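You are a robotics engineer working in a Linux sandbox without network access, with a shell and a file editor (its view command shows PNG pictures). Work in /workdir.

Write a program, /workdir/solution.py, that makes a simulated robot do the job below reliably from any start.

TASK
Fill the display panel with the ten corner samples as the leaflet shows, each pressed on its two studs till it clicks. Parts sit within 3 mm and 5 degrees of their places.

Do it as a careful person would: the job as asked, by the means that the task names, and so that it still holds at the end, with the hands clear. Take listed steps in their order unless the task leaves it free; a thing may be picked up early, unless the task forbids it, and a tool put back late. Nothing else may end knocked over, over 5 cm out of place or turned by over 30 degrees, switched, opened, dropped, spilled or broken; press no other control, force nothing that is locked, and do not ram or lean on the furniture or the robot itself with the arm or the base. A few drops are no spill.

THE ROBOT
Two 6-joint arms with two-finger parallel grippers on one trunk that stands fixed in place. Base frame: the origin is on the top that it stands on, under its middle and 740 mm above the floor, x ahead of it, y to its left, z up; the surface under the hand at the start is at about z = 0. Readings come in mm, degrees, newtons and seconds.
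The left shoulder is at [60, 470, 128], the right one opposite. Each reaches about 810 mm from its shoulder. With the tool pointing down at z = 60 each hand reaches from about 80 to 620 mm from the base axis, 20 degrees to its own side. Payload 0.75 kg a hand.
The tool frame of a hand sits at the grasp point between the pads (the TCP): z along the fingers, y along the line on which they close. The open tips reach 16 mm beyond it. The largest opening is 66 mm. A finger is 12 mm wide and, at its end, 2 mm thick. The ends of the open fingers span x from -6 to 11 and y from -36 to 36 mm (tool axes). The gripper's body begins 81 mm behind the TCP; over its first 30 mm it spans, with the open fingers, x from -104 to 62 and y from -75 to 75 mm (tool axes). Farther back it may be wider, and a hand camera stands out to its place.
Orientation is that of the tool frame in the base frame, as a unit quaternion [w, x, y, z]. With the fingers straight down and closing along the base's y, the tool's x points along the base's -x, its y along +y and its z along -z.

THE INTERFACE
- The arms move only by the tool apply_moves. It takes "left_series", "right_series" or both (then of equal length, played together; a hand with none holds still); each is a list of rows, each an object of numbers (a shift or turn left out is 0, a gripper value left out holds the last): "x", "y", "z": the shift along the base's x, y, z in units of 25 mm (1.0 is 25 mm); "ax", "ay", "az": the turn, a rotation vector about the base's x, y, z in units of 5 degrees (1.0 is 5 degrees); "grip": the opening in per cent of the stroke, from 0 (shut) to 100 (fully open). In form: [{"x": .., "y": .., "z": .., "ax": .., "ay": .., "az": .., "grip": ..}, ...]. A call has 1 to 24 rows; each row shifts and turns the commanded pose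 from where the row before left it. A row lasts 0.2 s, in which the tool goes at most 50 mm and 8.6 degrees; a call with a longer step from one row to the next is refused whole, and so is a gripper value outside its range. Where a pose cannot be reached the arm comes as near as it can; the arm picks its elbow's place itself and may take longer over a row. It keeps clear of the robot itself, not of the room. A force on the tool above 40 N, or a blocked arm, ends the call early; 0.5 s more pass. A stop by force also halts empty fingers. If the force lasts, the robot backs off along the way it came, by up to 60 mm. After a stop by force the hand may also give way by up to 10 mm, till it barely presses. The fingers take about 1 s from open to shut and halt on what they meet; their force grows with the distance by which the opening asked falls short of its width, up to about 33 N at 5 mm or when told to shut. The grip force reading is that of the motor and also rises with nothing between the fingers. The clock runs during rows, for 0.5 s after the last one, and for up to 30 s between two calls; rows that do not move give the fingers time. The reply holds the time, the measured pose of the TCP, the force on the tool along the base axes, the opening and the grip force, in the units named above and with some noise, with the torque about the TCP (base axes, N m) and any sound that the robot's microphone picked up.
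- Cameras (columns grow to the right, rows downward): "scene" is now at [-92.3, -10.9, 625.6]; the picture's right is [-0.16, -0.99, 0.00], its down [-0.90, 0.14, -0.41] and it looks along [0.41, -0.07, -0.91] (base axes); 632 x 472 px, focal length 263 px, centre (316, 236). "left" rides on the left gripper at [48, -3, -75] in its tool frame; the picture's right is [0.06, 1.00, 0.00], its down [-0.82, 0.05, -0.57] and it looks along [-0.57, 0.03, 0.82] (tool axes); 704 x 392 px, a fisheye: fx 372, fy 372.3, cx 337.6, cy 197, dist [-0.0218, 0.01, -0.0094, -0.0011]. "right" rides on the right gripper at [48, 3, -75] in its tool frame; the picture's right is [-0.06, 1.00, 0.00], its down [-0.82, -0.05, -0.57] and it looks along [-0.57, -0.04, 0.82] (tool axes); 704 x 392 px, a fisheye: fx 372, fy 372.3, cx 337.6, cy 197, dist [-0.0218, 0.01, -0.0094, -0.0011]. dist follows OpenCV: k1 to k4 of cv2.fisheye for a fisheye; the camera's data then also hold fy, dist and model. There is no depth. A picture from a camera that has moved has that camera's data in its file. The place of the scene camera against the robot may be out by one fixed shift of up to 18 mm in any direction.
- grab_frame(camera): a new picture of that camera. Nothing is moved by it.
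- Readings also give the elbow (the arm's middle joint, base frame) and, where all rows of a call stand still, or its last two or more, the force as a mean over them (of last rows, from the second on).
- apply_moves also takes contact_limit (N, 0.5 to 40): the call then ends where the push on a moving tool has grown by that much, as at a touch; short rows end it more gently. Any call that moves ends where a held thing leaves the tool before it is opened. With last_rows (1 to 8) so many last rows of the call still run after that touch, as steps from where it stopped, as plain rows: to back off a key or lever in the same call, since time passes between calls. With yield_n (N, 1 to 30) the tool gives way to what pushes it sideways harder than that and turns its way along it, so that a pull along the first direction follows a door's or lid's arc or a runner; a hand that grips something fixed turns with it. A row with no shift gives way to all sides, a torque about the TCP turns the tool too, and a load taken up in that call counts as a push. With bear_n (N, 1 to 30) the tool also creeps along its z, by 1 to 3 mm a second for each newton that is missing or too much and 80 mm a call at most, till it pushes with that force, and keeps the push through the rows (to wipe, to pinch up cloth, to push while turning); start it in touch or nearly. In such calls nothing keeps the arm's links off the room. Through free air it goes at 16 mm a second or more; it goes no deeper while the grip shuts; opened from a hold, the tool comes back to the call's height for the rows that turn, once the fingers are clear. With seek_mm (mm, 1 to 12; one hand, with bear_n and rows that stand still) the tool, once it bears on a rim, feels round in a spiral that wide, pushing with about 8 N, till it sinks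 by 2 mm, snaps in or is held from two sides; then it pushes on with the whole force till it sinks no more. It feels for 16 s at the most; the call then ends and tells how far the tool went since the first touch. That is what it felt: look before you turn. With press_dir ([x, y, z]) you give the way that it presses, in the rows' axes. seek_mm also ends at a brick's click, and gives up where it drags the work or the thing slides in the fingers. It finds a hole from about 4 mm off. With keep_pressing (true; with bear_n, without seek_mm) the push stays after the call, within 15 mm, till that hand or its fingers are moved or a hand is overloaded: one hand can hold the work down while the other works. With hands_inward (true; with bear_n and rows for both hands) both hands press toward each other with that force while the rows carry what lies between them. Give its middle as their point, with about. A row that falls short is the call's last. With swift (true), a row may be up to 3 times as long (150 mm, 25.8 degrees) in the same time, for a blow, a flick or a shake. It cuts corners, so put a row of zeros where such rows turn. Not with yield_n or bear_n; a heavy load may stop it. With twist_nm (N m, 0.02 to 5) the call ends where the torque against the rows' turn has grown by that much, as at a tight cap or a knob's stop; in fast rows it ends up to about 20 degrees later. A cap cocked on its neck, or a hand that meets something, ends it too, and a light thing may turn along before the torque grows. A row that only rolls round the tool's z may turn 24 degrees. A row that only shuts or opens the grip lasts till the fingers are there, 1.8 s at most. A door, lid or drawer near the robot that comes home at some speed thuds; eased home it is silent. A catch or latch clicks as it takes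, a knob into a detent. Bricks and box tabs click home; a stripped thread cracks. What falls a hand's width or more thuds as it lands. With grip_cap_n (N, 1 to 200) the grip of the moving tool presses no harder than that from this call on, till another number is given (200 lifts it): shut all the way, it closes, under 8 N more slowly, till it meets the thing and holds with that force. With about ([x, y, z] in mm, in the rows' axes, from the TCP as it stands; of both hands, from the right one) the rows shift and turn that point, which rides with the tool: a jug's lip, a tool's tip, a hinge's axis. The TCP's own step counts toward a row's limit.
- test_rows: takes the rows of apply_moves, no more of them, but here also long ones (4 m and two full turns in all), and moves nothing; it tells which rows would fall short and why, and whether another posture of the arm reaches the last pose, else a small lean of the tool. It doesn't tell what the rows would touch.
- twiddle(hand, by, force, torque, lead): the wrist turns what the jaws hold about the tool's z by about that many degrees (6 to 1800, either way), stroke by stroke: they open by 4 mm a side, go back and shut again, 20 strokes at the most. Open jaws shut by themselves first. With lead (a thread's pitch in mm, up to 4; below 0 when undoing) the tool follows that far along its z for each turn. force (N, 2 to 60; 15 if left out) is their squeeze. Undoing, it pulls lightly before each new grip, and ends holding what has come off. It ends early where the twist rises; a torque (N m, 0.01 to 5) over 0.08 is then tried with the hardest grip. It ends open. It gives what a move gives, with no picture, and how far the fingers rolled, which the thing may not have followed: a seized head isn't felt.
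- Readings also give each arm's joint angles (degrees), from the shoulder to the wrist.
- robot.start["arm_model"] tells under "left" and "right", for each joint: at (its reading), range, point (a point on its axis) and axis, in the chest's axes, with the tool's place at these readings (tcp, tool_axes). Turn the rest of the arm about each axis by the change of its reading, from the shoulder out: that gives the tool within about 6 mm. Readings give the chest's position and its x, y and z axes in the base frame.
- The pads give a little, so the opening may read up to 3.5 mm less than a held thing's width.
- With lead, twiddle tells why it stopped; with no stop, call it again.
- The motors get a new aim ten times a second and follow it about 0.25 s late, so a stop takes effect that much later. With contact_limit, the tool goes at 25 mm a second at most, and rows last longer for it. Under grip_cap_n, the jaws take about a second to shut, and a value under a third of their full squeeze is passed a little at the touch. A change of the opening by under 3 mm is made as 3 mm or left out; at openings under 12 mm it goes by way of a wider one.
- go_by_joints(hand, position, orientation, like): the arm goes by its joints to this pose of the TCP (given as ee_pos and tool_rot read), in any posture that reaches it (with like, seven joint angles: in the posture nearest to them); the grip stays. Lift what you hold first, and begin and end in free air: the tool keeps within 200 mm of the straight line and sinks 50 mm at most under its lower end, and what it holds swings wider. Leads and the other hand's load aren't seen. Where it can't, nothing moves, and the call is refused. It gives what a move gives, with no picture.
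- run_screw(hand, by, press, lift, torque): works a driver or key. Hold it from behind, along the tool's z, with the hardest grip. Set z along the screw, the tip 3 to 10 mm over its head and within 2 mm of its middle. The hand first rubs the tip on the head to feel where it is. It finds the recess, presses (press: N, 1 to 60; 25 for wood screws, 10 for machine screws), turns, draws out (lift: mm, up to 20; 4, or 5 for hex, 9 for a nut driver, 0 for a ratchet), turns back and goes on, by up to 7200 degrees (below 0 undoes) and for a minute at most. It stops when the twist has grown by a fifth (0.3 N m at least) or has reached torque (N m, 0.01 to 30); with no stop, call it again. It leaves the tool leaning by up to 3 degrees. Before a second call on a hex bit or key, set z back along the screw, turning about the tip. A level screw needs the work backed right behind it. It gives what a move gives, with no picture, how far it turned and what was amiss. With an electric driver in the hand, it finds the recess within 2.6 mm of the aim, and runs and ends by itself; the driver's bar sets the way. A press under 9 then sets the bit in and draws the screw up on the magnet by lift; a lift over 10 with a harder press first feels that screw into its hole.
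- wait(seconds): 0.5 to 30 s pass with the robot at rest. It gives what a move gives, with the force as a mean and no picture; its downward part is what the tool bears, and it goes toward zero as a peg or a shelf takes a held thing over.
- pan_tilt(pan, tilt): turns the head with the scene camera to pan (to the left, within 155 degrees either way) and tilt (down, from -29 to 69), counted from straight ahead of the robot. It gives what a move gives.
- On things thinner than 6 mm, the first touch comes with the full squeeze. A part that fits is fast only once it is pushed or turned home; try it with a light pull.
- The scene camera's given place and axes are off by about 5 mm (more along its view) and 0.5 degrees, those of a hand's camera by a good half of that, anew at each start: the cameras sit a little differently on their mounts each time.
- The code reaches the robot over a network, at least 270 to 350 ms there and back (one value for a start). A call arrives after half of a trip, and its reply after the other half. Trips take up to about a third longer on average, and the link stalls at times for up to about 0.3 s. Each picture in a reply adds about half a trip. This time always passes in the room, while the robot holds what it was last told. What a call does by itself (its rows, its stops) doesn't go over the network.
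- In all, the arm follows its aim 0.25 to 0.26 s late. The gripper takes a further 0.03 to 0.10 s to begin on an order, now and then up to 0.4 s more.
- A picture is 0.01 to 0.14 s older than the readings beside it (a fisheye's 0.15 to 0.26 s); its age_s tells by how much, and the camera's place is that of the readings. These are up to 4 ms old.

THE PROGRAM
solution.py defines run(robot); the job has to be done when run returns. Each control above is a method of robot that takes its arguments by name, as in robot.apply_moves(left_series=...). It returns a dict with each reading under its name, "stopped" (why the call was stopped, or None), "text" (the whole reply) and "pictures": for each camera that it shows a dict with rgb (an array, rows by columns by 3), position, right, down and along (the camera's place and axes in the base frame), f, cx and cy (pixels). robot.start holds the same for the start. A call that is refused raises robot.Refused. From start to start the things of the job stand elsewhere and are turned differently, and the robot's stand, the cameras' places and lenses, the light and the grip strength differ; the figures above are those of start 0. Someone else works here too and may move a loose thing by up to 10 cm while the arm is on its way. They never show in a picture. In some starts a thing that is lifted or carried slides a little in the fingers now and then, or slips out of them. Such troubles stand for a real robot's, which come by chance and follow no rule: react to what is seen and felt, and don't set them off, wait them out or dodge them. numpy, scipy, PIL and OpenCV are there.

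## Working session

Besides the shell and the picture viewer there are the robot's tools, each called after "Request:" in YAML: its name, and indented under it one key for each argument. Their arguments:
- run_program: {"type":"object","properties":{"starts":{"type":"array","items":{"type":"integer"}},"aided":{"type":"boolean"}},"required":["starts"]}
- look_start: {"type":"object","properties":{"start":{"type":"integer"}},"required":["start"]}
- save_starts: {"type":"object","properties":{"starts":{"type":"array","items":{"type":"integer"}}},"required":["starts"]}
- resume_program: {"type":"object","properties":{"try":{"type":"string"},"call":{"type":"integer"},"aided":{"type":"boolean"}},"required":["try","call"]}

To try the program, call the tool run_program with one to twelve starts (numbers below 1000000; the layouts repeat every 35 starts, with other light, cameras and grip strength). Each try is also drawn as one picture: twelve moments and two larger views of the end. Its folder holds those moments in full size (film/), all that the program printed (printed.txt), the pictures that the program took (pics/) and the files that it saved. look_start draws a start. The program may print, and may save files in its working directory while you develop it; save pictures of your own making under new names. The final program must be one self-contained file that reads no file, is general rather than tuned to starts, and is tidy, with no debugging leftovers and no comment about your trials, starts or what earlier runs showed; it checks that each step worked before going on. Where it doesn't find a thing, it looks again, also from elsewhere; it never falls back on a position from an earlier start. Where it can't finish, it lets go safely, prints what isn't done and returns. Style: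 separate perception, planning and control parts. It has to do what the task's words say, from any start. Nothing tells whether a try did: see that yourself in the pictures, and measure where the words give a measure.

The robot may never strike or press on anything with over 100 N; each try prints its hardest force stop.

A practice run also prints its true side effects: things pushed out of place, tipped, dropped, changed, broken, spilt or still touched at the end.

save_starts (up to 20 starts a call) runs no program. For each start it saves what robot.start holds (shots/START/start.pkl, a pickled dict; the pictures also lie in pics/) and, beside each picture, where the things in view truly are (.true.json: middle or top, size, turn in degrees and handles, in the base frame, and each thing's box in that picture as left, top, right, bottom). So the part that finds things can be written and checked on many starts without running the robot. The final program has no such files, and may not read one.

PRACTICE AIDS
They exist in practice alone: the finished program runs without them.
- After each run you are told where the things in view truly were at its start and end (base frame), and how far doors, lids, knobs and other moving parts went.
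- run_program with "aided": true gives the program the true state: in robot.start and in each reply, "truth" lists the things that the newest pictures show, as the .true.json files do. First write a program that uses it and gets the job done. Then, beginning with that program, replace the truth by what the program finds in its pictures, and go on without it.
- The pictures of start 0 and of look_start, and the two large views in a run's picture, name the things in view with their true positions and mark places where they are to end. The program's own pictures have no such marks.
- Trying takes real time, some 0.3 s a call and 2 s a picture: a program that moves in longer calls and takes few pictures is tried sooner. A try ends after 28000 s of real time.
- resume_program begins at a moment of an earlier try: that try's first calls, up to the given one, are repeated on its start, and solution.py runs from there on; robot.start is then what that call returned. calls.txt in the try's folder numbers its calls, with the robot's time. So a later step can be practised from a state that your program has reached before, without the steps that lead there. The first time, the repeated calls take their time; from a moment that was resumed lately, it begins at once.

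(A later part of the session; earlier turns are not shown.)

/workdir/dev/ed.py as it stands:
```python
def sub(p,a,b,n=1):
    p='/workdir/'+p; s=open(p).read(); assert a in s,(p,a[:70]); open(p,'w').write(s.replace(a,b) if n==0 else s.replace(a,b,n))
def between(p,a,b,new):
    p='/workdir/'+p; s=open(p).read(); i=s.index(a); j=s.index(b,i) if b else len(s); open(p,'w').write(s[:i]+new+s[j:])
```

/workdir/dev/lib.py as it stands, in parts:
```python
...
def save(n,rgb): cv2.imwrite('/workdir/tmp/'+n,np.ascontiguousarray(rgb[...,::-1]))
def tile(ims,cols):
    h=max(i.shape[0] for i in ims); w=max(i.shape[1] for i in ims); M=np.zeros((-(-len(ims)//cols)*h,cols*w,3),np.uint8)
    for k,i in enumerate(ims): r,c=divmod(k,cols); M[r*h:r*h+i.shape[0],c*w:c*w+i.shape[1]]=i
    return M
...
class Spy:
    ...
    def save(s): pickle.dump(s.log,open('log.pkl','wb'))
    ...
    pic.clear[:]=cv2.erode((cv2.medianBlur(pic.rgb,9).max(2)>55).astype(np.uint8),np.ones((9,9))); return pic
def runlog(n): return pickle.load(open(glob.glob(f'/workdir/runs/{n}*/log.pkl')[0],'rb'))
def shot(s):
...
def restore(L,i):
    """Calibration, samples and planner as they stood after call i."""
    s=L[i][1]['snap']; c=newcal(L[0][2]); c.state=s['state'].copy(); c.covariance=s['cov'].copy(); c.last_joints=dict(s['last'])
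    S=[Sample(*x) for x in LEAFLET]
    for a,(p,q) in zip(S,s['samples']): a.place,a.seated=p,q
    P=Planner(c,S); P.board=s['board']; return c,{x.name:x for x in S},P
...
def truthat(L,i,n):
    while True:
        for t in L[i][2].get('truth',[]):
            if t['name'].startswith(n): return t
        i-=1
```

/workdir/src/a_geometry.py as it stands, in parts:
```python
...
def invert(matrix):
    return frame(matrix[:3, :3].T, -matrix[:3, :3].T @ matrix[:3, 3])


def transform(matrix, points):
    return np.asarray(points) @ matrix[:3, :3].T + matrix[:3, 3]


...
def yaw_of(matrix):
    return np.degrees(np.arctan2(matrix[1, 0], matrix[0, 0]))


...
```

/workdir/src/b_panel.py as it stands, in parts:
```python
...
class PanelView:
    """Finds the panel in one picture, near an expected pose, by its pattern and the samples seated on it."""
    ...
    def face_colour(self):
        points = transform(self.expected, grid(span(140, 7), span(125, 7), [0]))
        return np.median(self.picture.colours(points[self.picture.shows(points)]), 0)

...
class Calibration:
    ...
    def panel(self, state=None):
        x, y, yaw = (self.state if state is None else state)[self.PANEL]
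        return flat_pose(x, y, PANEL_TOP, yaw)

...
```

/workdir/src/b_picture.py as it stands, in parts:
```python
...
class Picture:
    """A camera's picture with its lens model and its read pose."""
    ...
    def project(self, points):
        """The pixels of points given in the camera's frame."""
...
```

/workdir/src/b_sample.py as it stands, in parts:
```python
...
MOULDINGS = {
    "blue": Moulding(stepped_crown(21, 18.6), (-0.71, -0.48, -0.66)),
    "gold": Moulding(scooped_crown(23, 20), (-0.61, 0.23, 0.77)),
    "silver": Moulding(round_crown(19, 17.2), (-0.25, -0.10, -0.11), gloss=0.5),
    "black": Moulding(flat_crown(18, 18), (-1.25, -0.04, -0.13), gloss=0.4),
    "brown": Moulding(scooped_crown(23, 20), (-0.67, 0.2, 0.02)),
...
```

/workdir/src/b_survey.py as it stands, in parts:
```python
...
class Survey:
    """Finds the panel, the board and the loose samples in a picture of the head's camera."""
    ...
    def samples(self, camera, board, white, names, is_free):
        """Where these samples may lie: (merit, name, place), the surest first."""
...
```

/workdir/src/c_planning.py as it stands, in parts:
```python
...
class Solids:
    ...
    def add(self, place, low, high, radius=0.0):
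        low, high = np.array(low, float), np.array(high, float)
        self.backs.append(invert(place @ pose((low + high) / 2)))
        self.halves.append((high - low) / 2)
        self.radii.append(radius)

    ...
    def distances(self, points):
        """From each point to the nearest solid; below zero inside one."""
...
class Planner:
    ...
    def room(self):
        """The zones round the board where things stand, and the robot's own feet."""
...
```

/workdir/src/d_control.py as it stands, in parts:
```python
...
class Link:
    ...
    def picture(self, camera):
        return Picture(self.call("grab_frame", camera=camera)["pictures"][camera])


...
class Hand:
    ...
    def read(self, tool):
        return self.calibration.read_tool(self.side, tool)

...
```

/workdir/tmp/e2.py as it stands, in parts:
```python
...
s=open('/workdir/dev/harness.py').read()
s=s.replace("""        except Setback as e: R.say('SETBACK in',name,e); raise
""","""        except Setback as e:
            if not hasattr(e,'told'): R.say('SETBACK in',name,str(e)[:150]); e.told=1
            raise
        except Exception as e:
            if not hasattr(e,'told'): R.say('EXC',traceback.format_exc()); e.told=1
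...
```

Request:
run_program:
  starts: [31,32,34,3,8,15]
  aided: true

```text
start 31: the program ran to its end; ended at 211 s after 112 calls; force stops 0; side effects: none; picture: runs/027_start31/film.png
truly, at the start (base frame, mm): gold corner sample middle [457.0, 341.0, 19.0], turned 152.0 degrees; black corner sample middle [466.0, 174.0, 18.0], turned 0.0 degrees; red corner sample middle [358.0, -240.0, 18.0], turned -77.0 degrees; white corner sample middle [358.0, 210.0, 18.0], turned -91.0 degrees; green corner sample middle [143.0, -216.0, 9.0], turned 79.0 degrees; blue corner sample middle [205.0, -377.0, 19.0], turned -51.0 degrees; silver corner sample middle [396.0, -430.0, 18.0], turned -129.0 degrees; brown corner sample middle [205.0, 210.0, 19.0], turned 140.0 degrees; pink corner sample middle [226.0, 363.0, 18.0], turned 57.0 degrees; orange corner sample middle [463.0, -240.0, 18.0], turned -76.0 degrees; display panel middle [357.0, -15.0, 20.0], turned -90.0 degrees; sample job board middle [357.0, -15.0, 5.0], turned -90.0 degrees; leaflet middle [641.0, -53.0, 133.0], turned -91.0 degrees
truly, at the end (base frame, mm): gold corner sample middle [457.0, 341.0, 19.0], turned 152.0 degrees; black corner sample middle [466.0, 174.0, 18.0], turned 0.0 degrees; red corner sample middle [358.0, -240.0, 18.0], turned -77.0 degrees; white corner sample middle [358.0, 210.0, 18.0], turned -91.0 degrees; green corner sample middle [143.0, -216.0, 9.0], turned 79.0 degrees; blue corner sample middle [372.0, -177.0, 35.0], turned -78.0 degrees; silver corner sample middle [396.0, -430.0, 18.0], turned -129.0 degrees; brown corner sample middle [205.0, 210.0, 19.0], turned 140.0 degrees; pink corner sample middle [226.0, 363.0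, 18.0], turned 57.0 degrees; orange corner sample middle [463.0, -240.0, 18.0], turned -76.0 degrees; yellow shirt middle [424.0, 509.0, 36.0], its own corners (two of the hem, then the upper outer ends) [[319.0, 494.0, 6.0], [407.0, 469.0, 6.0], [493.0, 448.0, 12.0], [353.0, 565.0, 5.0]], the middle of its top edge [525.0, 559.0, 12.0], 21% lying open; shirt tray middle [422.0, 505.0, 45.0], turned -90.0 degrees; display panel middle [357.0, -15.0, 20.0], turned -90.0 degrees; sample job board middle [357.0, -15.0, 5.0], turned -90.0 degrees
The blue sample: the right hand was stopped: let go.
The blue sample: it isn't where it was seen.
The blue sample: it isn't where it was seen.
The blue sample: the right hand was stopped: stopped in row 3 (right hand): the force on the tool changed by as much as was asked; the commanded pose now lies on the row's line, as far along as the tool got.
The blue sample: the right hand was stopped: stopped in row 3 (right hand): the force on the tool changed by as much as was asked; the commanded pose now lies on the row's line, as far along as the tool got.
The blue sample: it isn't where it was seen.
The blue sample: it isn't where it was seen.
The blue sample: it isn't where it was seen.
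The blue sample: it isn't where it was seen.
The blue sample: it isn't where it was seen.
Not on the panel: blue, gold, silver, black, brown, red, pink, white, orange, green.

start 32: the program ran to its end; ended at 540 s after 284 calls; force stops 0; side effects: none; picture: runs/027_start32/film.png
truly, at the start (base frame, mm): gold corner sample middle [484.0, 343.0, 19.0], turned -118.0 degrees; black corner sample middle [457.0, 197.0, 18.0], turned 93.0 degrees; red corner sample middle [358.0, -240.0, 18.0], turned -77.0 degrees; white corner sample middle [358.0, 210.0, 18.0], turned -91.0 degrees; green corner sample middle [131.0, -172.0, 9.0], turned 7.0 degrees; blue corner sample middle [280.0, -411.0, 19.0], turned 29.0 degrees; silver corner sample middle [464.0, -403.0, 18.0], turned -76.0 degrees; brown corner sample middle [225.0, 188.0, 19.0], turned 163.0 degrees; pink corner sample middle [289.0, 346.0, 18.0], turned -75.0 degrees; orange corner sample middle [463.0, -240.0, 18.0], turned -76.0 degrees; display panel middle [357.0, -15.0, 20.0], turned -90.0 degrees; sample job board middle [357.0, -15.0, 5.0], turned -90.0 degrees; leaflet middle [642.0, -44.0, 133.0], turned -91.0 degrees
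truly, at the end (base frame, mm): gold corner sample middle [449.0, 50.0, 35.0], turned -90.0 degrees; black corner sample middle [400.0, 50.0, 34.0], turned -90.0 degrees; red corner sample middle [350.0, 50.0, 34.0], turned -90.0 degrees; white corner sample middle [358.0, 210.0, 18.0], turned -91.0 degrees; green corner sample middle [131.0, -172.0, 9.0], turned 7.0 degrees; blue corner sample middle [450.0, -78.0, 35.0], turned -90.0 degrees; silver corner sample middle [400.0, -78.0, 34.0], turned -90.0 degrees; brown corner sample middle [349.0, -78.0, 35.0], turned -90.0 degrees; pink corner sample middle [297.0, 4.0, 44.0], turned -87.0 degrees; orange corner sample middle [463.0, -239.0, 18.0], turned -76.0 degrees; yellow shirt middle [424.0, 509.0, 36.0], its own corners (two of the hem, then the upper outer ends) [[319.0, 494.0, 6.0], [407.0, 469.0, 6.0], [493.0, 448.0, 12.0], [353.0, 565.0, 5.0]], the middle of its top edge [525.0, 559.0, 12.0], 21% lying open; shirt tray middle [422.0, 505.0, 45.0], turned -90.0 degrees; display panel middle [356.0, -14.0, 20.0], turned -90.0 degrees; sample job board middle [357.0, -15.0, 5.0], turned -90.0 degrees
The pink sample: the left hand was stopped: let go.
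The pink sample: it is not in sight.
The pink sample: it is not in sight.
The pink sample: it is not in sight.
The pink sample: it is not in sight.
The pink sample: it is not in sight.
The pink sample: it is not in sight.
The pink sample: it is not in sight.
The pink sample: it is not in sight.
The pink sample: it is not in sight.
Not on the panel: pink, white, orange, green.

start 34: the program ran to its end; ended at 201 s after 102 calls; force stops 0; side effects: none; picture: runs/027_start34/film.png
truly, at the start (base frame, mm): gold corner sample middle [382.0, 332.0, 19.0], turned -13.0 degrees; black corner sample middle [464.0, 210.0, 18.0], turned -89.0 degrees; red corner sample middle [317.0, -253.0, 18.0], turned 3.0 degrees; white corner sample middle [358.0, 210.0, 18.0], turned -91.0 degrees; green corner sample middle [162.0, -236.0, 13.0], turned 114.0 degrees; blue corner sample middle [221.0, -406.0, 19.0], turned -103.0 degrees; silver corner sample middle [414.0, -407.0, 18.0], turned 97.0 degrees; brown corner sample middle [220.0, 204.0, 19.0], turned -3.0 degrees; pink corner sample middle [217.0, 351.0, 18.0], turned 31.0 degrees; orange corner sample middle [453.0, -273.0, 18.0], turned 25.0 degrees; display panel middle [357.0, -15.0, 20.0], turned -90.0 degrees; sample job board middle [357.0, -15.0, 5.0], turned -90.0 degrees; leaflet middle [634.0, 27.0, 133.0], turned -90.0 degrees
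truly, at the end (base frame, mm): gold corner sample middle [449.0, 48.0, 35.0], turned -90.0 degrees; black corner sample middle [464.0, 210.0, 18.0], turned -89.0 degrees; red corner sample middle [317.0, -253.0, 18.0], turned 3.0 degrees; white corner sample middle [358.0, 210.0, 18.0], turned -91.0 degrees; green corner sample middle [162.0, -236.0, 13.0], turned 114.0 degrees; blue corner sample middle [449.0, -80.0, 35.0], turned -90.0 degrees; silver corner sample middle [386.0, -235.0, 18.0], turned -168.0 degrees; brown corner sample middle [220.0, 204.0, 19.0], turned -3.0 degrees; pink corner sample middle [217.0, 351.0, 18.0], turned 31.0 degrees; orange corner sample middle [453.0, -273.0, 18.0], turned 25.0 degrees; yellow shirt middle [424.0, 509.0, 36.0], its own corners (two of the hem, then the upper outer ends) [[319.0, 494.0, 6.0], [407.0, 469.0, 6.0], [493.0, 448.0, 12.0], [353.0, 565.0, 5.0]], the middle of its top edge [525.0, 559.0, 12.0], 21% lying open; shirt tray middle [422.0, 505.0, 45.0], turned -90.0 degrees; display panel middle [356.0, -16.0, 20.0], turned -90.0 degrees; sample job board middle [357.0, -15.0, 5.0], turned -90.0 degrees
The blue sample: it isn't where it was seen.
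The silver sample: the right hand was stopped: let go.
The silver sample: no grasp reaches it.
The silver sample: no grasp reaches it.
The silver sample: no grasp reaches it.
The silver sample: no grasp reaches it.
The silver sample: no grasp reaches it.
The silver sample: no grasp reaches it.
The silver sample: no grasp reaches it.
The silver sample: no grasp reaches it.
The silver sample: no grasp reaches it.
Not on the panel: silver, black, brown, red, pink, white, orange, green.

start 3: the program ran to its end; ended at 270 s after 145 calls; force stops 0; side effects: none; picture: runs/027_start3/film.png
truly, at the start (base frame, mm): gold corner sample middle [438.0, 362.0, 19.0], turned -166.0 degrees; black corner sample middle [464.0, 210.0, 18.0], turned -89.0 degrees; red corner sample middle [358.0, -240.0, 18.0], turned -77.0 degrees; white corner sample middle [358.0, 210.0, 18.0], turned -91.0 degrees; green corner sample middle [224.0, -223.0, 18.0], turned 100.0 degrees; blue corner sample middle [243.0, -379.0, 19.0], turned -11.0 degrees; silver corner sample middle [445.0, -451.0, 17.0], turned 50.0 degrees; brown corner sample middle [224.0, 202.0, 19.0], turned 103.0 degrees; pink corner sample middle [246.0, 341.0, 18.0], turned 65.0 degrees; orange corner sample middle [463.0, -240.0, 18.0], turned -76.0 degrees; display panel middle [357.0, -15.0, 20.0], turned -90.0 degrees; sample job board middle [357.0, -15.0, 5.0], turned -90.0 degrees; leaflet middle [641.0, -29.0, 133.0], turned -91.0 degrees
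truly, at the end (base frame, mm): gold corner sample middle [449.0, 49.0, 35.0], turned -90.0 degrees; black corner sample middle [464.0, 210.0, 18.0], turned -89.0 degrees; red corner sample middle [358.0, -240.0, 18.0], turned -77.0 degrees; white corner sample middle [358.0, 210.0, 18.0], turned -91.0 degrees; green corner sample middle [224.0, -223.0, 18.0], turned 100.0 degrees; blue corner sample middle [450.0, -79.0, 35.0], turned -90.0 degrees; silver corner sample middle [404.0, -252.0, 28.0], turned 164.0 degrees; brown corner sample middle [224.0, 202.0, 19.0], turned 103.0 degrees; pink corner sample middle [246.0, 341.0, 18.0], turned 65.0 degrees; orange corner sample middle [463.0, -240.0, 18.0], turned -76.0 degrees; yellow shirt middle [424.0, 509.0, 36.0], its own corners (two of the hem, then the upper outer ends) [[319.0, 494.0, 6.0], [407.0, 469.0, 6.0], [493.0, 448.0, 12.0], [353.0, 565.0, 5.0]], the middle of its top edge [525.0, 559.0, 12.0], 21% lying open; shirt tray middle [422.0, 505.0, 45.0], turned -90.0 degrees; display panel middle [357.0, -15.0, 20.0], turned -90.0 degrees
The blue sample: the right hand was stopped: let go.
The gold sample: the left hand was stopped: let go.
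The silver sample: the right hand was stopped: let go.
The silver sample: no grasp reaches it.
The silver sample: no grasp reaches it.
The silver sample: it isn't where it was seen.
The silver sample: no grasp reaches it.
The silver sample: no grasp reaches it.
The silver sample: no grasp reaches it.
The silver sample: no grasp reaches it.
The silver sample: it isn't where it was seen.
The silver sample: no grasp reaches it.
Not on the panel: silver, black, brown, red, pink, white, orange, green.

start 8: the program ran to its end; ended at 291 s after 143 calls; force stops 0; side effects: none; picture: runs/027_start8/film.png
truly, at the start (base frame, mm): gold corner sample middle [495.0, 343.0, 19.0], turned 69.0 degrees; black corner sample middle [464.0, 210.0, 18.0], turned -89.0 degrees; red corner sample middle [358.0, -240.0, 18.0], turned -77.0 degrees; white corner sample middle [373.0, 246.0, 18.0], turned 92.0 degrees; green corner sample middle [221.0, -222.0, 18.0], turned 98.0 degrees; blue corner sample middle [247.0, -449.0, 18.0], turned 83.0 degrees; silver corner sample middle [465.0, -431.0, 18.0], turned -49.0 degrees; brown corner sample middle [212.0, 204.0, 19.0], turned 6.0 degrees; pink corner sample middle [259.0, 344.0, 18.0], turned -105.0 degrees; orange corner sample middle [463.0, -240.0, 18.0], turned -76.0 degrees; display panel middle [357.0, -15.0, 20.0], turned -90.0 degrees; sample job board middle [357.0, -15.0, 5.0], turned -90.0 degrees; leaflet middle [647.0, -1.0, 133.0], turned -90.0 degrees; yellow shirt middle [424.0, 509.0, 36.0], its own corners (two of the hem, then the upper outer ends) [[319.0, 494.0, 6.0], [408.0, 469.0, 6.0], [493.0, 448.0, 12.0], [353.0, 565.0, 5.0]], the middle of its top edge [525.0,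 559.0, 12.0], 21% lying open; shirt tray middle [422.0, 505.0, 45.0], turned -90.0 degrees
truly, at the end (base frame, mm): gold corner sample middle [449.0, 49.0, 35.0], turned -90.0 degrees; black corner sample middle [464.0, 210.0, 18.0], turned -89.0 degrees; red corner sample middle [358.0, -240.0, 18.0], turned -77.0 degrees; white corner sample middle [373.0, 246.0, 18.0], turned 93.0 degrees; green corner sample middle [221.0, -222.0, 18.0], turned 98.0 degrees; blue corner sample middle [450.0, -79.0, 35.0], turned -90.0 degrees; silver corner sample middle [417.0, -213.0, 32.0], turned -78.0 degrees; brown corner sample middle [212.0, 204.0, 19.0], turned 6.0 degrees; pink corner sample middle [259.0, 345.0, 18.0], turned -105.0 degrees; orange corner sample middle [463.0, -240.0, 18.0], turned -76.0 degrees; yellow shirt middle [424.0, 509.0, 36.0], its own corners (two of the hem, then the upper outer ends) [[319.0, 494.0, 6.0], [408.0, 469.0, 6.0], [493.0, 448.0, 12.0], [353.0, 565.0, 5.0]], the middle of its top edge [525.0, 559.0, 12.0], 21% lying open; shirt tray middle [422.0, 505.0, 45.0], turned -90.0 degrees; display panel middle [357.0, -15.0, 20.0], turned -90.0 degrees
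The silver sample: the right hand was stopped: let go.
The silver sample: it isn't where it was seen.
The silver sample: it isn't where it was seen.
The silver sample: it isn't where it was seen.
The silver sample: no grasp reaches it.
The silver sample: no grasp reaches it.
The silver sample: no grasp reaches it.
The silver sample: no grasp reaches it.
The silver sample: it isn't where it was seen.
The silver sample: it isn't where it was seen.
Not on the panel: silver, black, brown, red, pink, white, orange, green.

start 15: the program ran to its end; ended at 286 s after 146 calls; force stops 0; side effects: none; picture: runs/027_start15/film.png
truly, at the start (base frame, mm): gold corner sample middle [486.0, 312.0, 19.0], turned -176.0 degrees; black corner sample middle [464.0, 160.0, 18.0], turned -89.0 degrees; red corner sample middle [358.0, -290.0, 18.0], turned -77.0 degrees; white corner sample middle [358.0, 160.0, 18.0], turned -91.0 degrees; green corner sample middle [253.0, -290.0, 18.0], turned -92.0 degrees; blue corner sample middle [274.0, -501.0, 17.0], turned -165.0 degrees; silver corner sample middle [464.0, -500.0, 17.0], turned 50.0 degrees; brown corner sample middle [203.0, 145.0, 19.0], turned 21.0 degrees; pink corner sample middle [252.0, 310.0, 18.0], turned -178.0 degrees; orange corner sample middle [463.0, -290.0, 18.0], turned -76.0 degrees; display panel middle [357.0, -65.0, 20.0], turned -90.0 degrees; sample job board middle [357.0, -65.0, 5.0], turned -90.0 degrees; leaflet middle [647.0, -51.0, 133.0], turned -90.0 degrees
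truly, at the end (base frame, mm): gold corner sample middle [459.0, 95.0, 36.0], turned -115.0 degrees; black corner sample middle [464.0, 160.0, 18.0], turned -89.0 degrees; red corner sample middle [358.0, -290.0, 18.0], turned -77.0 degrees; white corner sample middle [358.0, 160.0, 18.0], turned -91.0 degrees; green corner sample middle [253.0, -290.0, 18.0], turned -92.0 degrees; blue corner sample middle [450.0, -130.0, 35.0], turned -90.0 degrees; silver corner sample middle [464.0, -500.0, 17.0], turned 50.0 degrees; brown corner sample middle [203.0, 145.0, 19.0], turned 21.0 degrees; pink corner sample middle [252.0, 310.0, 18.0], turned -178.0 degrees; orange corner sample middle [463.0, -290.0, 18.0], turned -76.0 degrees; yellow shirt middle [424.0, 459.0, 36.0], its own corners (two of the hem, then the upper outer ends) [[319.0, 444.0, 6.0], [408.0, 419.0, 6.0], [493.0, 398.0, 12.0], [353.0, 515.0, 5.0]], the middle of its top edge [525.0, 509.0, 12.0], 21% lying open; shirt tray middle [422.0, 455.0, 45.0], turned -90.0 degrees; display panel middle [357.0, -65.0, 20.0], turned -90.0 degrees; sample job board middle [357.0, -65.0, 5.0], turned -90.0 degrees
The blue sample: the right hand was stopped: let go.
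The gold sample: the left hand was stopped: let go.
The gold sample: it isn't where it was seen.
The gold sample: it isn't where it was seen.
The gold sample: it isn't where it was seen.
The gold sample: it isn't where it was seen.
The gold sample: it isn't where it was seen.
The gold sample: it isn't where it was seen.
The gold sample: it isn't where it was seen.
The gold sample: it isn't where it was seen.
The gold sample: it isn't where it was seen.
Not on the panel: gold, silver, black, brown, red, pink, white, orange, green.
```

```bash
cd /workdir; for s in 31 32 34 3 8 15; do echo "--- $s"; n=$(grep -n DROPPED runs/027_start$s/trace.txt | tail -1 | cut -d: -f1); tail -n +$n runs/027_start$s/trace.txt | head -12 | cut -c1-190; done
cat > tmp/v7.py <<'E'
exec(open('/workdir/dev/lib.py').read())
ims=[]
for a in sys.argv[1:]:
    run,name=a.split(':'); L=runlog(run)
    i=[i for i,(n,k,r) in enumerate(L) if n=='grab_frame' and 'scene' in r['pictures']][-4]
    p=Picture(L[i][2]['pictures']['scene']); t=truthat(L,i,name); q=p.project(transform(invert(p.camera),np.array([t['centre']],float)))[0].astype(int)
    im=cv2.getRectSubPix(p.rgb,(110,90),(float(q[0]),float(q[1]))); ims.append(cv2.resize(im,None,fx=4,fy=4,interpolation=cv2.INTER_CUBIC)); print(a,i,t)
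save('a.png',tile(ims,3))
E
python tmp/v7.py 027_start31:blue 027_start32:pink 027_start34:silver 027_start3/:silver 027_start8:silver 027_start15:gold 2>&1 | cut -c1-250
```

```text
--- 31
 35    74   DROPPED blue 41 ([372.0, -176.0, 35.0], -78.0, 2, [24.0, 46.0]) w 0.0
 35    74 SETBACK in mount the right hand was stopped: let go
 40    83 survey [] [363.7 -20.2  -0.6]
 41    83 == blue right at [ 389.1 -188.6   26.5  149.3   18.4] hold [10.5 42.  21.5] lean 0 flipped True
 43    89   lying blue False 0.54 168 moved [ 19.1  -0.5  -7.3 -10.6  14.   -4.1] z,tilt [16.3 10.7] ([372.0, -176.0, 35.0], -78.0, 2, [24.0, 46.0])
 45    91   lying blue False 0.59 185 moved [23.8  0.2 -3.6 -2.6 11.6  3. ] z,tilt [21.3  7.5] ([372.0, -176.0, 35.0], -78.0, 2, [24.0, 46.0])
 45    91 SETBACK in take it isn't where it was seen
 47    96 survey [] [363.7 -20.2  -0.6]
 48    96 == blue right at [ 389.9 -189.9   26.5  143.3   18.4] hold [10.5 42.  21.5] lean 0 flipped True
 50   102   lying blue False 0.54 146 moved [ 21.5   0.9  -6.9 -10.7   5.3   3.2] z,tilt [17.5 17.2] ([372.0, -176.0, 35.0], -78.0, 2, [24.0, 46.0])
 52   104   lying blue False 0.59 182 moved [ 19.7   0.6  -5.8 -12.   13.2   1.3] z,tilt [17.9 13.1] ([372.0, -176.0, 35.0], -78.0, 2, [24.0, 46.0])
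 52   104 SETBACK in take it isn't where it was seen
--- 32
211   398   DROPPED pink 18 ([297.0, 4.0, 44.0], -87.0, 19, [25.0, 63.0]) w 0.0
211   398 SETBACK in mount the left hand was stopped: let go
220   415 SETBACK in survey it is not in sight
228   431 SETBACK in survey it is not in sight
236   447 SETBACK in survey it is not in sight
244   462 SETBACK in survey it is not in sight
252   477 SETBACK in survey it is not in sight
260   492 SETBACK in survey it is not in sight
268   508 SETBACK in survey it is not in sight
276   524 SETBACK in survey it is not in sight
284   539 SETBACK in survey it is not in sight
284   539 snaps 6 pops 0
--- 34
 91   177   DROPPED silver 109 ([386.0, -235.0, 18.0], -168.0, 0, [9.0, 26.0]) w 0.0
 91   177 SETBACK in mount the right hand was stopped: let go
 94   182 survey [] [352.4 -14.4  -0.9]
 94   182 SETBACK in choose_grasp no grasp reaches it
 95   182 survey [] [352.4 -14.4  -0.9]
 95   182 SETBACK in choose_grasp no grasp reaches it
 96   182 survey [] [352.4 -14.4  -0.9]
 96   182 SETBACK in choose_grasp no grasp reaches it
 97   182 survey [] [352.4 -14.4  -0.9]
 97   182 SETBACK in choose_grasp no grasp reaches it
 98   182 survey [] [352.4 -14.4  -0.9]
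 98   182 SETBACK in choose_grasp no grasp reaches it
--- 3
116   208   DROPPED silver 130 ([404.0, -252.0, 28.0], 164.0, 25, [-7.0, 62.0]) w 0.0
116   208 SETBACK in mount the right hand was stopped: let go
119   212 survey [] [364.2 -11.9   0.7]
119   212 SETBACK in choose_grasp no grasp reaches it
120   212 survey [] [364.2 -11.9   0.7]
120   212 SETBACK in choose_grasp no grasp reaches it
121   212 survey [] [364.2 -11.9   0.7]
122   212 == silver right at [ 491.3 -175.4   24.8 -171.1   14.6] hold [ 9.5 44.9 22.3] lean 10 flipped True
124   225   lying silver True 0.61 57 moved [ -3.3   3.5   0.6  -1.3 -10.   -8.7] z,tilt [16.7 12.3] ([404.0, -252.0, 28.0], 164.0, 25, [-7.0, 62.0])
124   225   wrong colour
126   227   lying silver True 0.74 59 moved [ -0.4  25.6   8.2  -0.2 -10.   -8.9] z,tilt [19.7 11.3] ([404.0, -252.0, 28.0], 164.0, 25, [-7.0, 62.0])
127   227 == silver right at [ 495.2 -201.7   28.3 -178.    11.3] hold [34.   9.5 21.5] lean 0 flipped False
--- 8
 96   183   DROPPED silver 71 ([417.0, -213.0, 32.0], -78.0, 27, [9.0, 55.0]) w 0.0
 96   183 SETBACK in mount the right hand was stopped: let go
 99   190 survey [] [358.3 -13.9   0.3]
100   190 == silver right at [ 430.1 -217.7   17.6  147.3    0. ] hold [34.   9.5 21.5] lean 0 flipped False
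103   200   lying silver False 0.67 88 moved [21.7  4.7 -1.3 -0.3  0.5 -3.2] z,tilt [7.7 0.6] ([417.0, -213.0, 32.0], -78.0, 27, [9.0, 55.0])
105   202   lying silver True 0.79 78 moved [-35.1   2.5  -2.4  -1.1  -0.5   1.7] z,tilt [6.6 1.2] ([417.0, -213.0, 32.0], -78.0, 27, [9.0, 55.0])
105   202   wrong colour
105   202 SETBACK in take it isn't where it was seen
108   210 survey [] [358.3 -13.9   0.3]
109   210 == silver right at [225.7 147.2  24.7   0.3  16.4] hold [ 9.5 38.6 22.4] lean 12 flipped True
111   218   lying silver True 0.72 107 moved [ 2.9 -0.2 -7.1 -2.5  1.4 -1. ] z,tilt [ 9.2 14. ] ([417.0, -213.0, 32.0], -78.0, 27, [9.0, 55.0])
113   223 == silver left at [228.6 149.   17.8  -0.3  14. ] hold [ 9.5 34.  21.5] lean 0 flipped False
--- 15
 81   159   DROPPED gold 19 ([459.0, 95.0, 36.0], -115.0, 3, [23.0, 49.0]) w 0.0
 81   159 SETBACK in mount the left hand was stopped: let go
 84   164 survey [] [353.7 -68.7   0.1]
 85   164 == gold left at [472.3  99.4  27.4 111.2  18.4] hold [49.7 11.5 22.4] lean 28 flipped True
 87   171   lying gold False 0.58 193 moved [ -9.4  22.5  -7.3 -18.2  12.2   1. ] z,tilt [17.5 11.8] ([459.0, 95.0, 36.0], -115.0, 3, [23.0, 49.0])
 89   173   lying gold False 0.54 146 moved [-16.5  28.  -10.1  -7.7   0.7  -2.7] z,tilt [16.6 10.7] ([459.0, 95.0, 36.0], -115.0, 3, [23.0, 49.0])
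 89   173 SETBACK in take it isn't where it was seen
 91   178 survey [] [353.7 -68.7   0.1]
 92   178 == gold left at [472.3  99.4  27.4 111.2  18.4] hold [49.7 11.5 22.4] lean 28 flipped True
 94   185   lying gold False 0.6 196 moved [ -9.3  22.6  -7.8 -18.   12.3   1.1] z,tilt [17.2 11.9] ([459.0, 95.0, 36.0], -115.0, 3, [23.0, 49.0])
 96   187   lying gold False 0.59 189 moved [ -1.8  23.   -0.8 -16.3  10.5   1.1] z,tilt [23.9 10.4] ([459.0, 95.0, 36.0], -115.0, 3, [23.0, 49.0])
 96   187 SETBACK in take it isn't where it was seen
027_start31:blue 85 {'name': 'blue corner sample', 'centre': [372.0, -177.0, 35.0], 'size': [107.0, 69.0, 19.0], 'yaw': -78.0, 'tilt': 2, 'foot_top_z': [24.0, 46.0]}
027_start32:pink 278 {'name': 'pink corner sample', 'centre': [297.0, 4.0, 44.0], 'size': [107.0, 66.0, 17.0], 'yaw': -87.0, 'tilt': 19, 'foot_top_z': [25.0, 63.0]}
027_start34:silver 99 {'name': 'silver corner sample', 'centre': [386.0, -235.0, 18.0], 'size': [107.0, 67.0, 17.0], 'yaw': -168.0, 'tilt': 0, 'foot_top_z': [9.0, 26.0]}
Traceback (most recent call last):
  File "/workdir/tmp/v7.py", line 4, in <module>
    run,name=a.split(':'); L=runlog(run)
                             ~~~~~~^^^^^
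  File "<string>", line 41, in runlog
IndexError: list index out of range
```

```bash
cd /workdir; python - <<'E'
import sys; sys.path.insert(0,'/workdir/dev')
from ed import *
sub('dev/lib.py',"def runlog(n): return pickle.load(open(glob.glob(f'/workdir/runs/{n}*/log.pkl')[0],'rb'))","def runlog(n): return pickle.load(open((glob.glob(f'/workdir/runs/{n}/log.pkl') or glob.glob(f'/workdir/runs/{n}*/log.pkl'))[0],'rb'))")
E
python tmp/v7.py 027_start31:blue 027_start32:pink 027_start34:silver 027_start3:silver 027_start8:silver 027_start15:gold 2>&1 | cut -c1-250
```

```text
027_start31:blue 85 {'name': 'blue corner sample', 'centre': [372.0, -177.0, 35.0], 'size': [107.0, 69.0, 19.0], 'yaw': -78.0, 'tilt': 2, 'foot_top_z': [24.0, 46.0]}
027_start32:pink 278 {'name': 'pink corner sample', 'centre': [297.0, 4.0, 44.0], 'size': [107.0, 66.0, 17.0], 'yaw': -87.0, 'tilt': 19, 'foot_top_z': [25.0, 63.0]}
027_start34:silver 99 {'name': 'silver corner sample', 'centre': [386.0, -235.0, 18.0], 'size': [107.0, 67.0, 17.0], 'yaw': -168.0, 'tilt': 0, 'foot_top_z': [9.0, 26.0]}
027_start3:silver 136 {'name': 'silver corner sample', 'centre': [404.0, -252.0, 28.0], 'size': [107.0, 67.0, 17.0], 'yaw': 164.0, 'tilt': 25, 'foot_top_z': [-7.0, 62.0]}
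027_start8:silver 128 {'name': 'silver corner sample', 'centre': [417.0, -213.0, 32.0], 'size': [107.0, 67.0, 17.0], 'yaw': -78.0, 'tilt': 27, 'foot_top_z': [9.0, 55.0]}
027_start15:gold 119 {'name': 'gold corner sample', 'centre': [459.0, 95.0, 36.0], 'size': [107.0, 70.0, 20.0], 'yaw': -115.0, 'tilt': 3, 'foot_top_z': [23.0, 49.0]}
```

View /workdir/tmp/a.png

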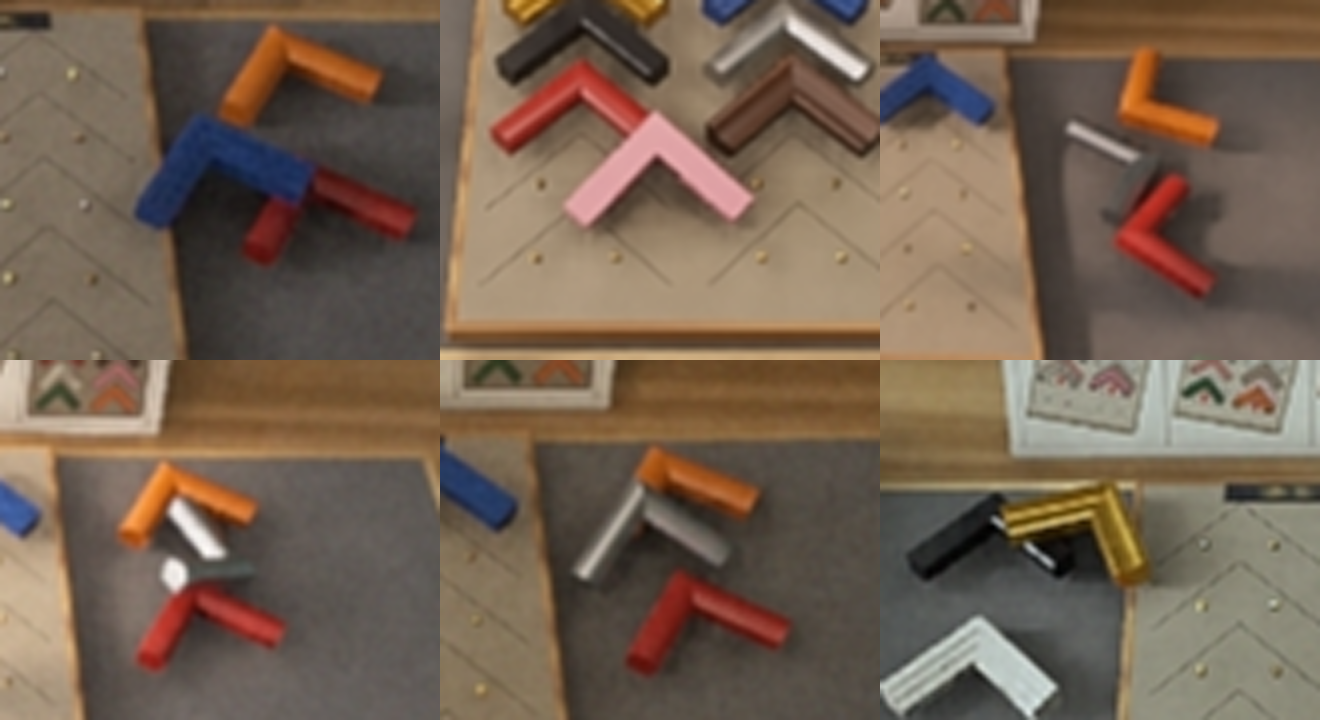

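```bash
cd /workdir; cp -r src keep/src_027; cat > tmp/mksv.py <<'E'
# collect distinct head surveys with their state and truth
exec(open('/workdir/dev/lib.py').read())
out=pickle.load(open('tmp/sv.pkl','rb')) if os.path.exists('tmp/sv.pkl') else {}
for pat in sys.argv[1:]:
  for d in sorted(glob.glob(f'runs/{pat}_start*')):
    if d[5:] in('026_start31','026_start32','026_start34'): continue
    try: L=pickle.load(open(d+'/log.pkl','rb'))
    except Exception: continue
    seen=set()
    for i,(n,k,r) in enumerate(L):
        if n=='grab_frame' and 'scene' in r['pictures'] and i>10 and 'snap' in k and 'truth' in r:
            T={t['name'].split()[0]:t for t in r['truth'] if 'corner' in t['name']}
            key=(tuple(np.round(np.array([t['centre'] for t in T.values()]).ravel()/6)),tuple(np.round(r['pictures']['scene']['along'],1)))
            if key in seen: continue
            seen.add(key); out[f'{d[5:]}:{i}']=([('start',{},{a:b for a,b in L[0][2].items()}),(n,k,r)],T)
pickle.dump(out,open('tmp/sv.pkl','wb')); print(len(out))
E
rm -f tmp/sv.pkl; timeout 500 python tmp/mksv.py '02[3-7]'; ls -la tmp/sv.pkl
cat > tmp/t_sv.py <<'E'
exec(open('/workdir/dev/lib.py').read())
D=pickle.load(open('tmp/sv.pkl','rb'))
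def sightings(L):
    c,S,P=restore(L,1); s=L[1][1]['snap']; v=Survey(Picture(L[1][2]['pictures']['scene'])); cam=s['head_error']@v.picture.camera
    seated=[(x.moulding,x.seat) for x in S.values() if x.seated]; room=P.room()
    white=PanelView(v.picture,invert(cam)@c.panel(),seated).face_colour()
    return v.samples(cam,P.board,white,[n for n,x in S.items() if not x.seated],lambda q:room.distances(q)>5),cam
out={}
for key,(L,T) in list(D.items())[int(sys.argv[1])::2]: out[key]=sightings(L)
pickle.dump(out,open(f'tmp/sight{sys.argv[1]}.pkl','wb'))
E
for p in 0 1; do OMP_NUM_THREADS=1 timeout 570 python tmp/t_sv.py $p & done; time wait
```

```text
67
-rw-r--r-- 1 agent agent 151288988 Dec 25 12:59 tmp/sv.pkl
real	0m29.018s
user	0m54.639s
sys	0m1.373s
```

```bash
cd /workdir; cat > tmp/t_sv2.py <<'E'
exec(open('/workdir/dev/lib.py').read())
D=pickle.load(open('tmp/sv.pkl','rb')); G={**pickle.load(open('tmp/sight0.pkl','rb')),**pickle.load(open('tmp/sight1.pkl','rb'))}
def off(place,name,t,cam):
    m=MOULDINGS[name]; box=transform(place,(m.width/4+19+4,m.width/4+19+4,m.height/2)); eye=cam[:3,3]
    box=eye+(box-eye)*(t['centre'][2]-eye[2])/(box[2]-eye[2])
    return np.hypot(*(box-t['centre'])[:2]),abs((yaw_of(place)-t['yaw']-225+180)%360-180)
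tm=[];mg=[]
for key,(L,T) in D.items():
    S,cam=G[key]
    for name in sorted({n for _,n,_ in S}):
        if name not in T: continue
        own=[(m,*off(p,name,T[name],cam),p) for m,n,p in S if n==name]
        good=[i for i,o in enumerate(own) if o[1]<16 and o[2]<25]
        odd=T[name]['centre'][2]>21 or T[name]['tilt']>12
        if not good: print(key,name,'MISSING',T[name]['centre'],T[name]['tilt'],[np.round(o[:3],2) for o in own[:3]]); continue
        g=own[good[0]]; bad=[o for o in own if o[1]>=16 or o[2]>=25]; tm.append(g[0]); mg.append(g[0]-(bad[0][0] if bad else 0))
        if good[0]>0 or odd: print(key,name,'odd' if odd else '','rank',good[0],np.round(g[:3],2),'false',[np.round(o[:3],2) for o in bad[:2]],T[name]['centre'],T[name]['tilt'])
print(len(tm),np.percentile(tm,[0,1,5,25,50,95]),np.percentile(mg,[0,1,5,25,50]))
E
python tmp/t_sv2.py | sed 's/array//g' | cut -c1-190
```

```text
023_start1:22 silver  rank 1 [0.55 3.53 4.35] false [([  0.59, 628.59,  46.65]), ([  0.52, 611.06,  46.65])] [495.0, -398.0, 18.0] 0
023_start1:214 pink odd rank 1 [0.38 9.19 0.35] false [([ 0.43, 34.71, 86.65]), ([  0.25,  22.63, 108.35])] [364.0, 237.0, 78.0] 1
023_start10:22 silver  rank 1 [0.5  0.75 2.34] false [([  0.53, 591.3 , 170.34]), ([  0.44, 198.52, 141.66])] [427.0, -373.0, 18.0] 0
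023_start5:22 green odd rank 0 [ 0.68 10.39  0.23] false [([  0.41,  46.4 , 179.77]), ([  0.35,  38.37, 173.77])] [183.0, -228.0, 16.0] 14
023_start5:22 silver  rank 1 [0.48 4.32 6.23] false [([  0.5 , 656.16, 159.23]), ([  0.48, 655.22, 156.23])] [397.0, -443.0, 17.0] 9
024_start11:22 silver  rank 1 [0.49 4.98 5.82] false [([  0.54, 624.78,  83.82]), ([  0.46, 612.25,  83.82])] [476.0, -398.0, 18.0] 0
024_start13:22 silver MISSING [426.0, -410.0, 18.0] 0 [([  0.56, 631.7 , 172.34]), ([  0.51, 627.65, 172.34]), ([ 0.51, 17.87,  4.66])]
024_start14:22 silver  rank 1 [ 0.55 15.88  2.8 ] false [([  0.55, 630.2 ,  90.2 ]), ([  0.47, 331.3 ,  59.8 ])] [482.0, -406.0, 18.0] 0
024_start17:22 white MISSING [349.0, 268.0, 18.0] 0 [([ 0.62, 17.99,  0.2 ]), ([  0.36,  35.26, 179.8 ]), ([  0.34, 726.31, 156.2 ])]
024_start19:22 orange MISSING [506.0, -289.0, 18.0] 0 [([ 0.74, 18.34,  3.6 ]), ([  0.54, 631.61,  15.6 ]), ([  0.47,  56.62, 177.6 ])]
024_start19:22 silver MISSING [445.0, -410.0, 18.0] 0 [([ 0.51, 18.26,  3.6 ]), ([ 0.5 , 19.62,  0.6 ]), ([  0.43, 797.96,  93.6 ])]
024_start19:74 orange MISSING [506.0, -289.0, 18.0] 0 [([ 0.73, 18.34,  3.6 ]), ([  0.61, 646.91,  24.6 ]), ([  0.45,  56.62, 177.6 ])]
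024_start19:74 silver MISSING [445.0, -410.0, 18.0] 0 [([ 0.51, 21.08,  2.4 ]), ([ 0.51, 19.62,  0.6 ]), ([  0.51, 629.17,  59.4 ])]
024_start20:22 silver  rank 1 [0.56 5.23 2.02] false [([  0.59, 644.67, 152.02]), ([  0.5 , 643.14, 152.02])] [399.0, -431.0, 18.0] 0
024_start21:22 orange MISSING [538.0, -314.0, 14.0] 13 [([ 0.67, 19.85,  4.08]), ([  0.4 ,  36.81, 175.92]), ([ 0.22, 58.9 , 73.92])]
024_start21:22 silver MISSING [419.0, -374.0, 18.0] 0 [([  0.56, 587.02,  16.92]), ([  0.5 , 582.49,  16.92]), ([ 0.47, 16.03,  1.92])]
024_start21:43 blue odd rank 0 [ 0.76 11.42  1.92] false [([  0.27,  38.59, 178.08]), ([  0.25,  47.2 , 169.92])] [450.0, -79.0, 36.0] 0
024_start21:43 orange MISSING [538.0, -314.0, 14.0] 13 [([ 0.67, 19.85,  4.08]), ([  0.41,  36.81, 175.92]), ([ 0.3 , 38.18, 73.92])]
024_start21:43 silver MISSING [419.0, -374.0, 18.0] 0 [([  0.57, 588.01,  16.92]), ([  0.49, 582.47,  16.92]), ([ 0.49, 16.03,  1.92])]
024_start24:22 silver  rank 1 [0.51 6.09 4.42] false [([  0.55, 614.3 , 139.42]), ([  0.42, 211.49, 172.58])] [464.0, -394.0, 18.0] 0
026_start17:22 white MISSING [349.0, 268.0, 18.0] 0 [([ 0.62, 18.45,  0.22]), ([  0.36,  34.86, 179.78]), ([  0.34, 763.83,  23.78])]
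026_start25:22 silver  rank 1 [ 0.48 10.4   4.81] false [([  0.51, 607.37, 163.81]), ([  0.47, 295.69,  10.81])] [442.0, -386.0, 18.0] 0
026_start25:70 blue odd rank 0 [0.33 7.89 5.81] false [([  0.2 ,  29.55, 177.19]), ([  0.19,  45.52, 170.81])] [356.0, -312.0, 63.0] 0
026_start25:70 silver MISSING [442.0, -385.0, 18.0] 0 [([  0.51, 608.22, 163.81]), ([  0.47, 293.69,  10.81]), ([  0.4 , 209.93, 115.81])]
026_start26:22 red MISSING [385.0, -435.0, 18.0] 0 [([ 0.75, 16.6 ,  2.56]), ([  0.41,  40.72, 177.44]), ([  0.4 ,  46.52, 177.44])]
026_start27:22 silver  rank 1 [0.54 1.43 0.84] false [([  0.56, 668.7 ,  71.16]), ([  0.49, 655.91,  71.16])] [465.0, -444.0, 18.0] 0
026_start28:22 silver  rank 1 [0.56 3.26 1.98] false [([  0.57, 669.73, 163.98]), ([  0.49, 661.33, 163.98])] [441.0, -456.0, 16.0] 8
026_start29:22 silver  rank 1 [0.55 6.24 4.08] false [([  0.57, 648.37, 139.08]), ([  0.44, 253.27, 172.92])] [438.0, -429.0, 18.0] 0
026_start30:22 silver  rank 1 [0.48 1.8  0.63] false [([  0.56, 576.5 ,  83.37]), ([  0.48, 567.49,  83.37])] [447.0, -358.0, 18.0] 0
027_start15:22 blue odd rank 0 [0.68 1.29 0.18] false [([  0.31,  43.78, 167.82]), ([  0.29,  44.83, 174.18])] [274.0, -501.0, 17.0] 14
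027_start15:40 blue odd rank 0 [ 0.73  9.82 10.82] false [([  0.34,  45.06, 175.18]), ([  0.29,  38.83, 178.18])] [414.0, -206.0, 33.0] 17
027_start15:84 black MISSING [464.0, 160.0, 18.0] 0 [([  0.39, 768.21,  38.18]), ([  0.37, 461.14, 158.18]), ([  0.33, 810.91,  95.18])]
027_start15:84 gold odd rank 0 [0.68 7.83 1.18] false [([  0.37,  43.06, 175.82]), ([ 0.35, 31.24, 67.18])] [459.0, 95.0, 36.0] 3
027_start3:22 green MISSING [224.0, -223.0, 18.0] 0 [([ 0.72, 18.71,  0.17]), ([  0.32,  42.89, 176.83])]
027_start3:22 silver MISSING [445.0, -451.0, 17.0] 9 [([ 0.62, 20.52,  1.83]), ([  0.55, 672.35, 139.17]), ([  0.41, 279.75,  85.17])]
027_start3:39 blue odd rank 0 [0.7  1.76 9.17] false [([  0.43,  45.03, 167.83]), ([  0.39,  45.71, 176.83])] [395.0, -152.0, 34.0] 18
027_start3:39 green MISSING [224.0, -223.0, 18.0] 0 [([ 0.71, 18.71,  0.17]), ([  0.33,  42.89, 176.83])]
027_start3:39 silver MISSING [445.0, -451.0, 17.0] 9 [([ 0.62, 20.52,  1.83]), ([  0.55, 672.35, 139.17]), ([  0.38,  61.62, 178.17])]
027_start3:76 black  rank 1 [ 0.35 11.25  0.17] false [([  0.35, 385.37,  47.83]), ([  0.32, 245.95, 132.17])] [464.0, 210.0, 18.0] 0
027_start3:76 gold odd rank 0 [0.51 8.62 1.83] false [([  0.49, 354.04,  25.83]), ([ 0.28, 34.02, 91.83])] [447.0, 122.0, 36.0] 2
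027_start3:76 green MISSING [224.0, -223.0, 18.0] 0 [([ 0.72, 19.69,  0.17]), ([  0.33,  42.1 , 177.17])]
027_start3:76 silver MISSING [445.0, -451.0, 17.0] 9 [([ 0.62, 20.52,  1.83]), ([  0.55, 673.43, 139.17]), ([  0.39,  12.91, 103.17])]
027_start3:119 green MISSING [224.0, -223.0, 18.0] 0 [([ 0.72, 19.69,  0.17]), ([  0.32,  42.89, 176.83])]
027_start3:119 silver odd rank 1 [ 0.44 14.08  1.17] false [([  0.54, 466.89, 106.83]), ([  0.36, 490.07,  13.83])] [404.0, -252.0, 28.0] 25
027_start31:22 black MISSING [466.0, 174.0, 18.0] 0 [([ 0.54, 17.15,  0.7 ]), ([  0.35, 358.61,  42.7 ]), ([  0.33, 241.31,  56.3 ])]
027_start31:22 pink MISSING [226.0, 363.0, 18.0] 0 [([ 0.68, 16.8 ,  2.3 ]), ([ 0.4 , 22.53, 90.7 ]), ([  0.38,  37.91, 177.7 ])]
027_start31:40 blue odd rank 0 [0.77 6.9  2.3 ] false [([ 0.43, 26.31, 69.7 ]), ([  0.26,  36.94, 177.7 ])] [372.0, -176.0, 35.0] 2
027_start31:40 pink MISSING [226.0, 363.0, 18.0] 0 [([ 0.68, 16.8 ,  2.3 ]), ([ 0.4 , 22.53, 90.7 ]), ([ 0.39, 29.77, 95.3 ])]
027_start31:78 black MISSING [466.0, 174.0, 18.0] 0 [([ 0.54, 17.15,  0.7 ]), ([  0.39, 358.74,  45.7 ]), ([  0.34, 780.86,  29.3 ])]
027_start31:78 blue odd rank 0 [0.76 8.44 3.7 ] false [([ 0.44, 25.38, 69.7 ]), ([  0.27,  36.  , 177.7 ])] [372.0, -177.0, 35.0] 2
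027_start31:78 pink MISSING [226.0, 363.0, 18.0] 0 [([ 0.68, 16.8 ,  2.3 ]), ([ 0.4 , 22.53, 90.7 ]), ([ 0.39, 30.2 , 95.3 ])]
027_start32:214 pink odd rank 0 [0.62 9.89 3.16] false [([  0.34,  38.48, 179.84]), ([ 0.13, 38.37, 60.16])] [297.0, 4.0, 44.0] 19
027_start32:216 pink odd rank 0 [0.62 7.93 3.16] false [([ 0.46, 32.64, 87.16]), ([  0.41,  41.45, 177.16])] [297.0, 4.0, 44.0] 19
027_start32:218 pink odd rank 0 [ 0.63 12.74  3.16] false [([  0.4 ,  42.11, 173.84]), ([  0.34,  37.1 , 179.84])] [297.0, 4.0, 44.0] 19
027_start32:220 pink odd rank 0 [0.62 9.01 3.16] false [([ 0.45, 30.79, 87.16]), ([  0.41,  41.25, 173.84])] [297.0, 4.0, 44.0] 19
027_start34:94 silver MISSING [386.0, -235.0, 18.0] 0 [([  0.52, 449.69,  77.29]), ([  0.48, 183.6 ,  69.71]), ([  0.4 , 420.27,  54.71])]
027_start8:99 orange  rank 1 [0.51 4.8  1.29] false [([  0.55, 291.52,  13.71]), ([ 0.42, 24.82, 88.71])] [463.0, -240.0, 18.0] 0
027_start8:99 silver odd rank 0 [0.57 2.07 0.29] false [([  0.56, 460.9 , 168.29]), ([  0.52, 420.39,  11.71])] [417.0, -213.0, 32.0] 27
524 [0.33 0.46 0.53 0.63 0.69 0.8 ] [-0.1  -0.04  0.05  0.22  0.29]
```

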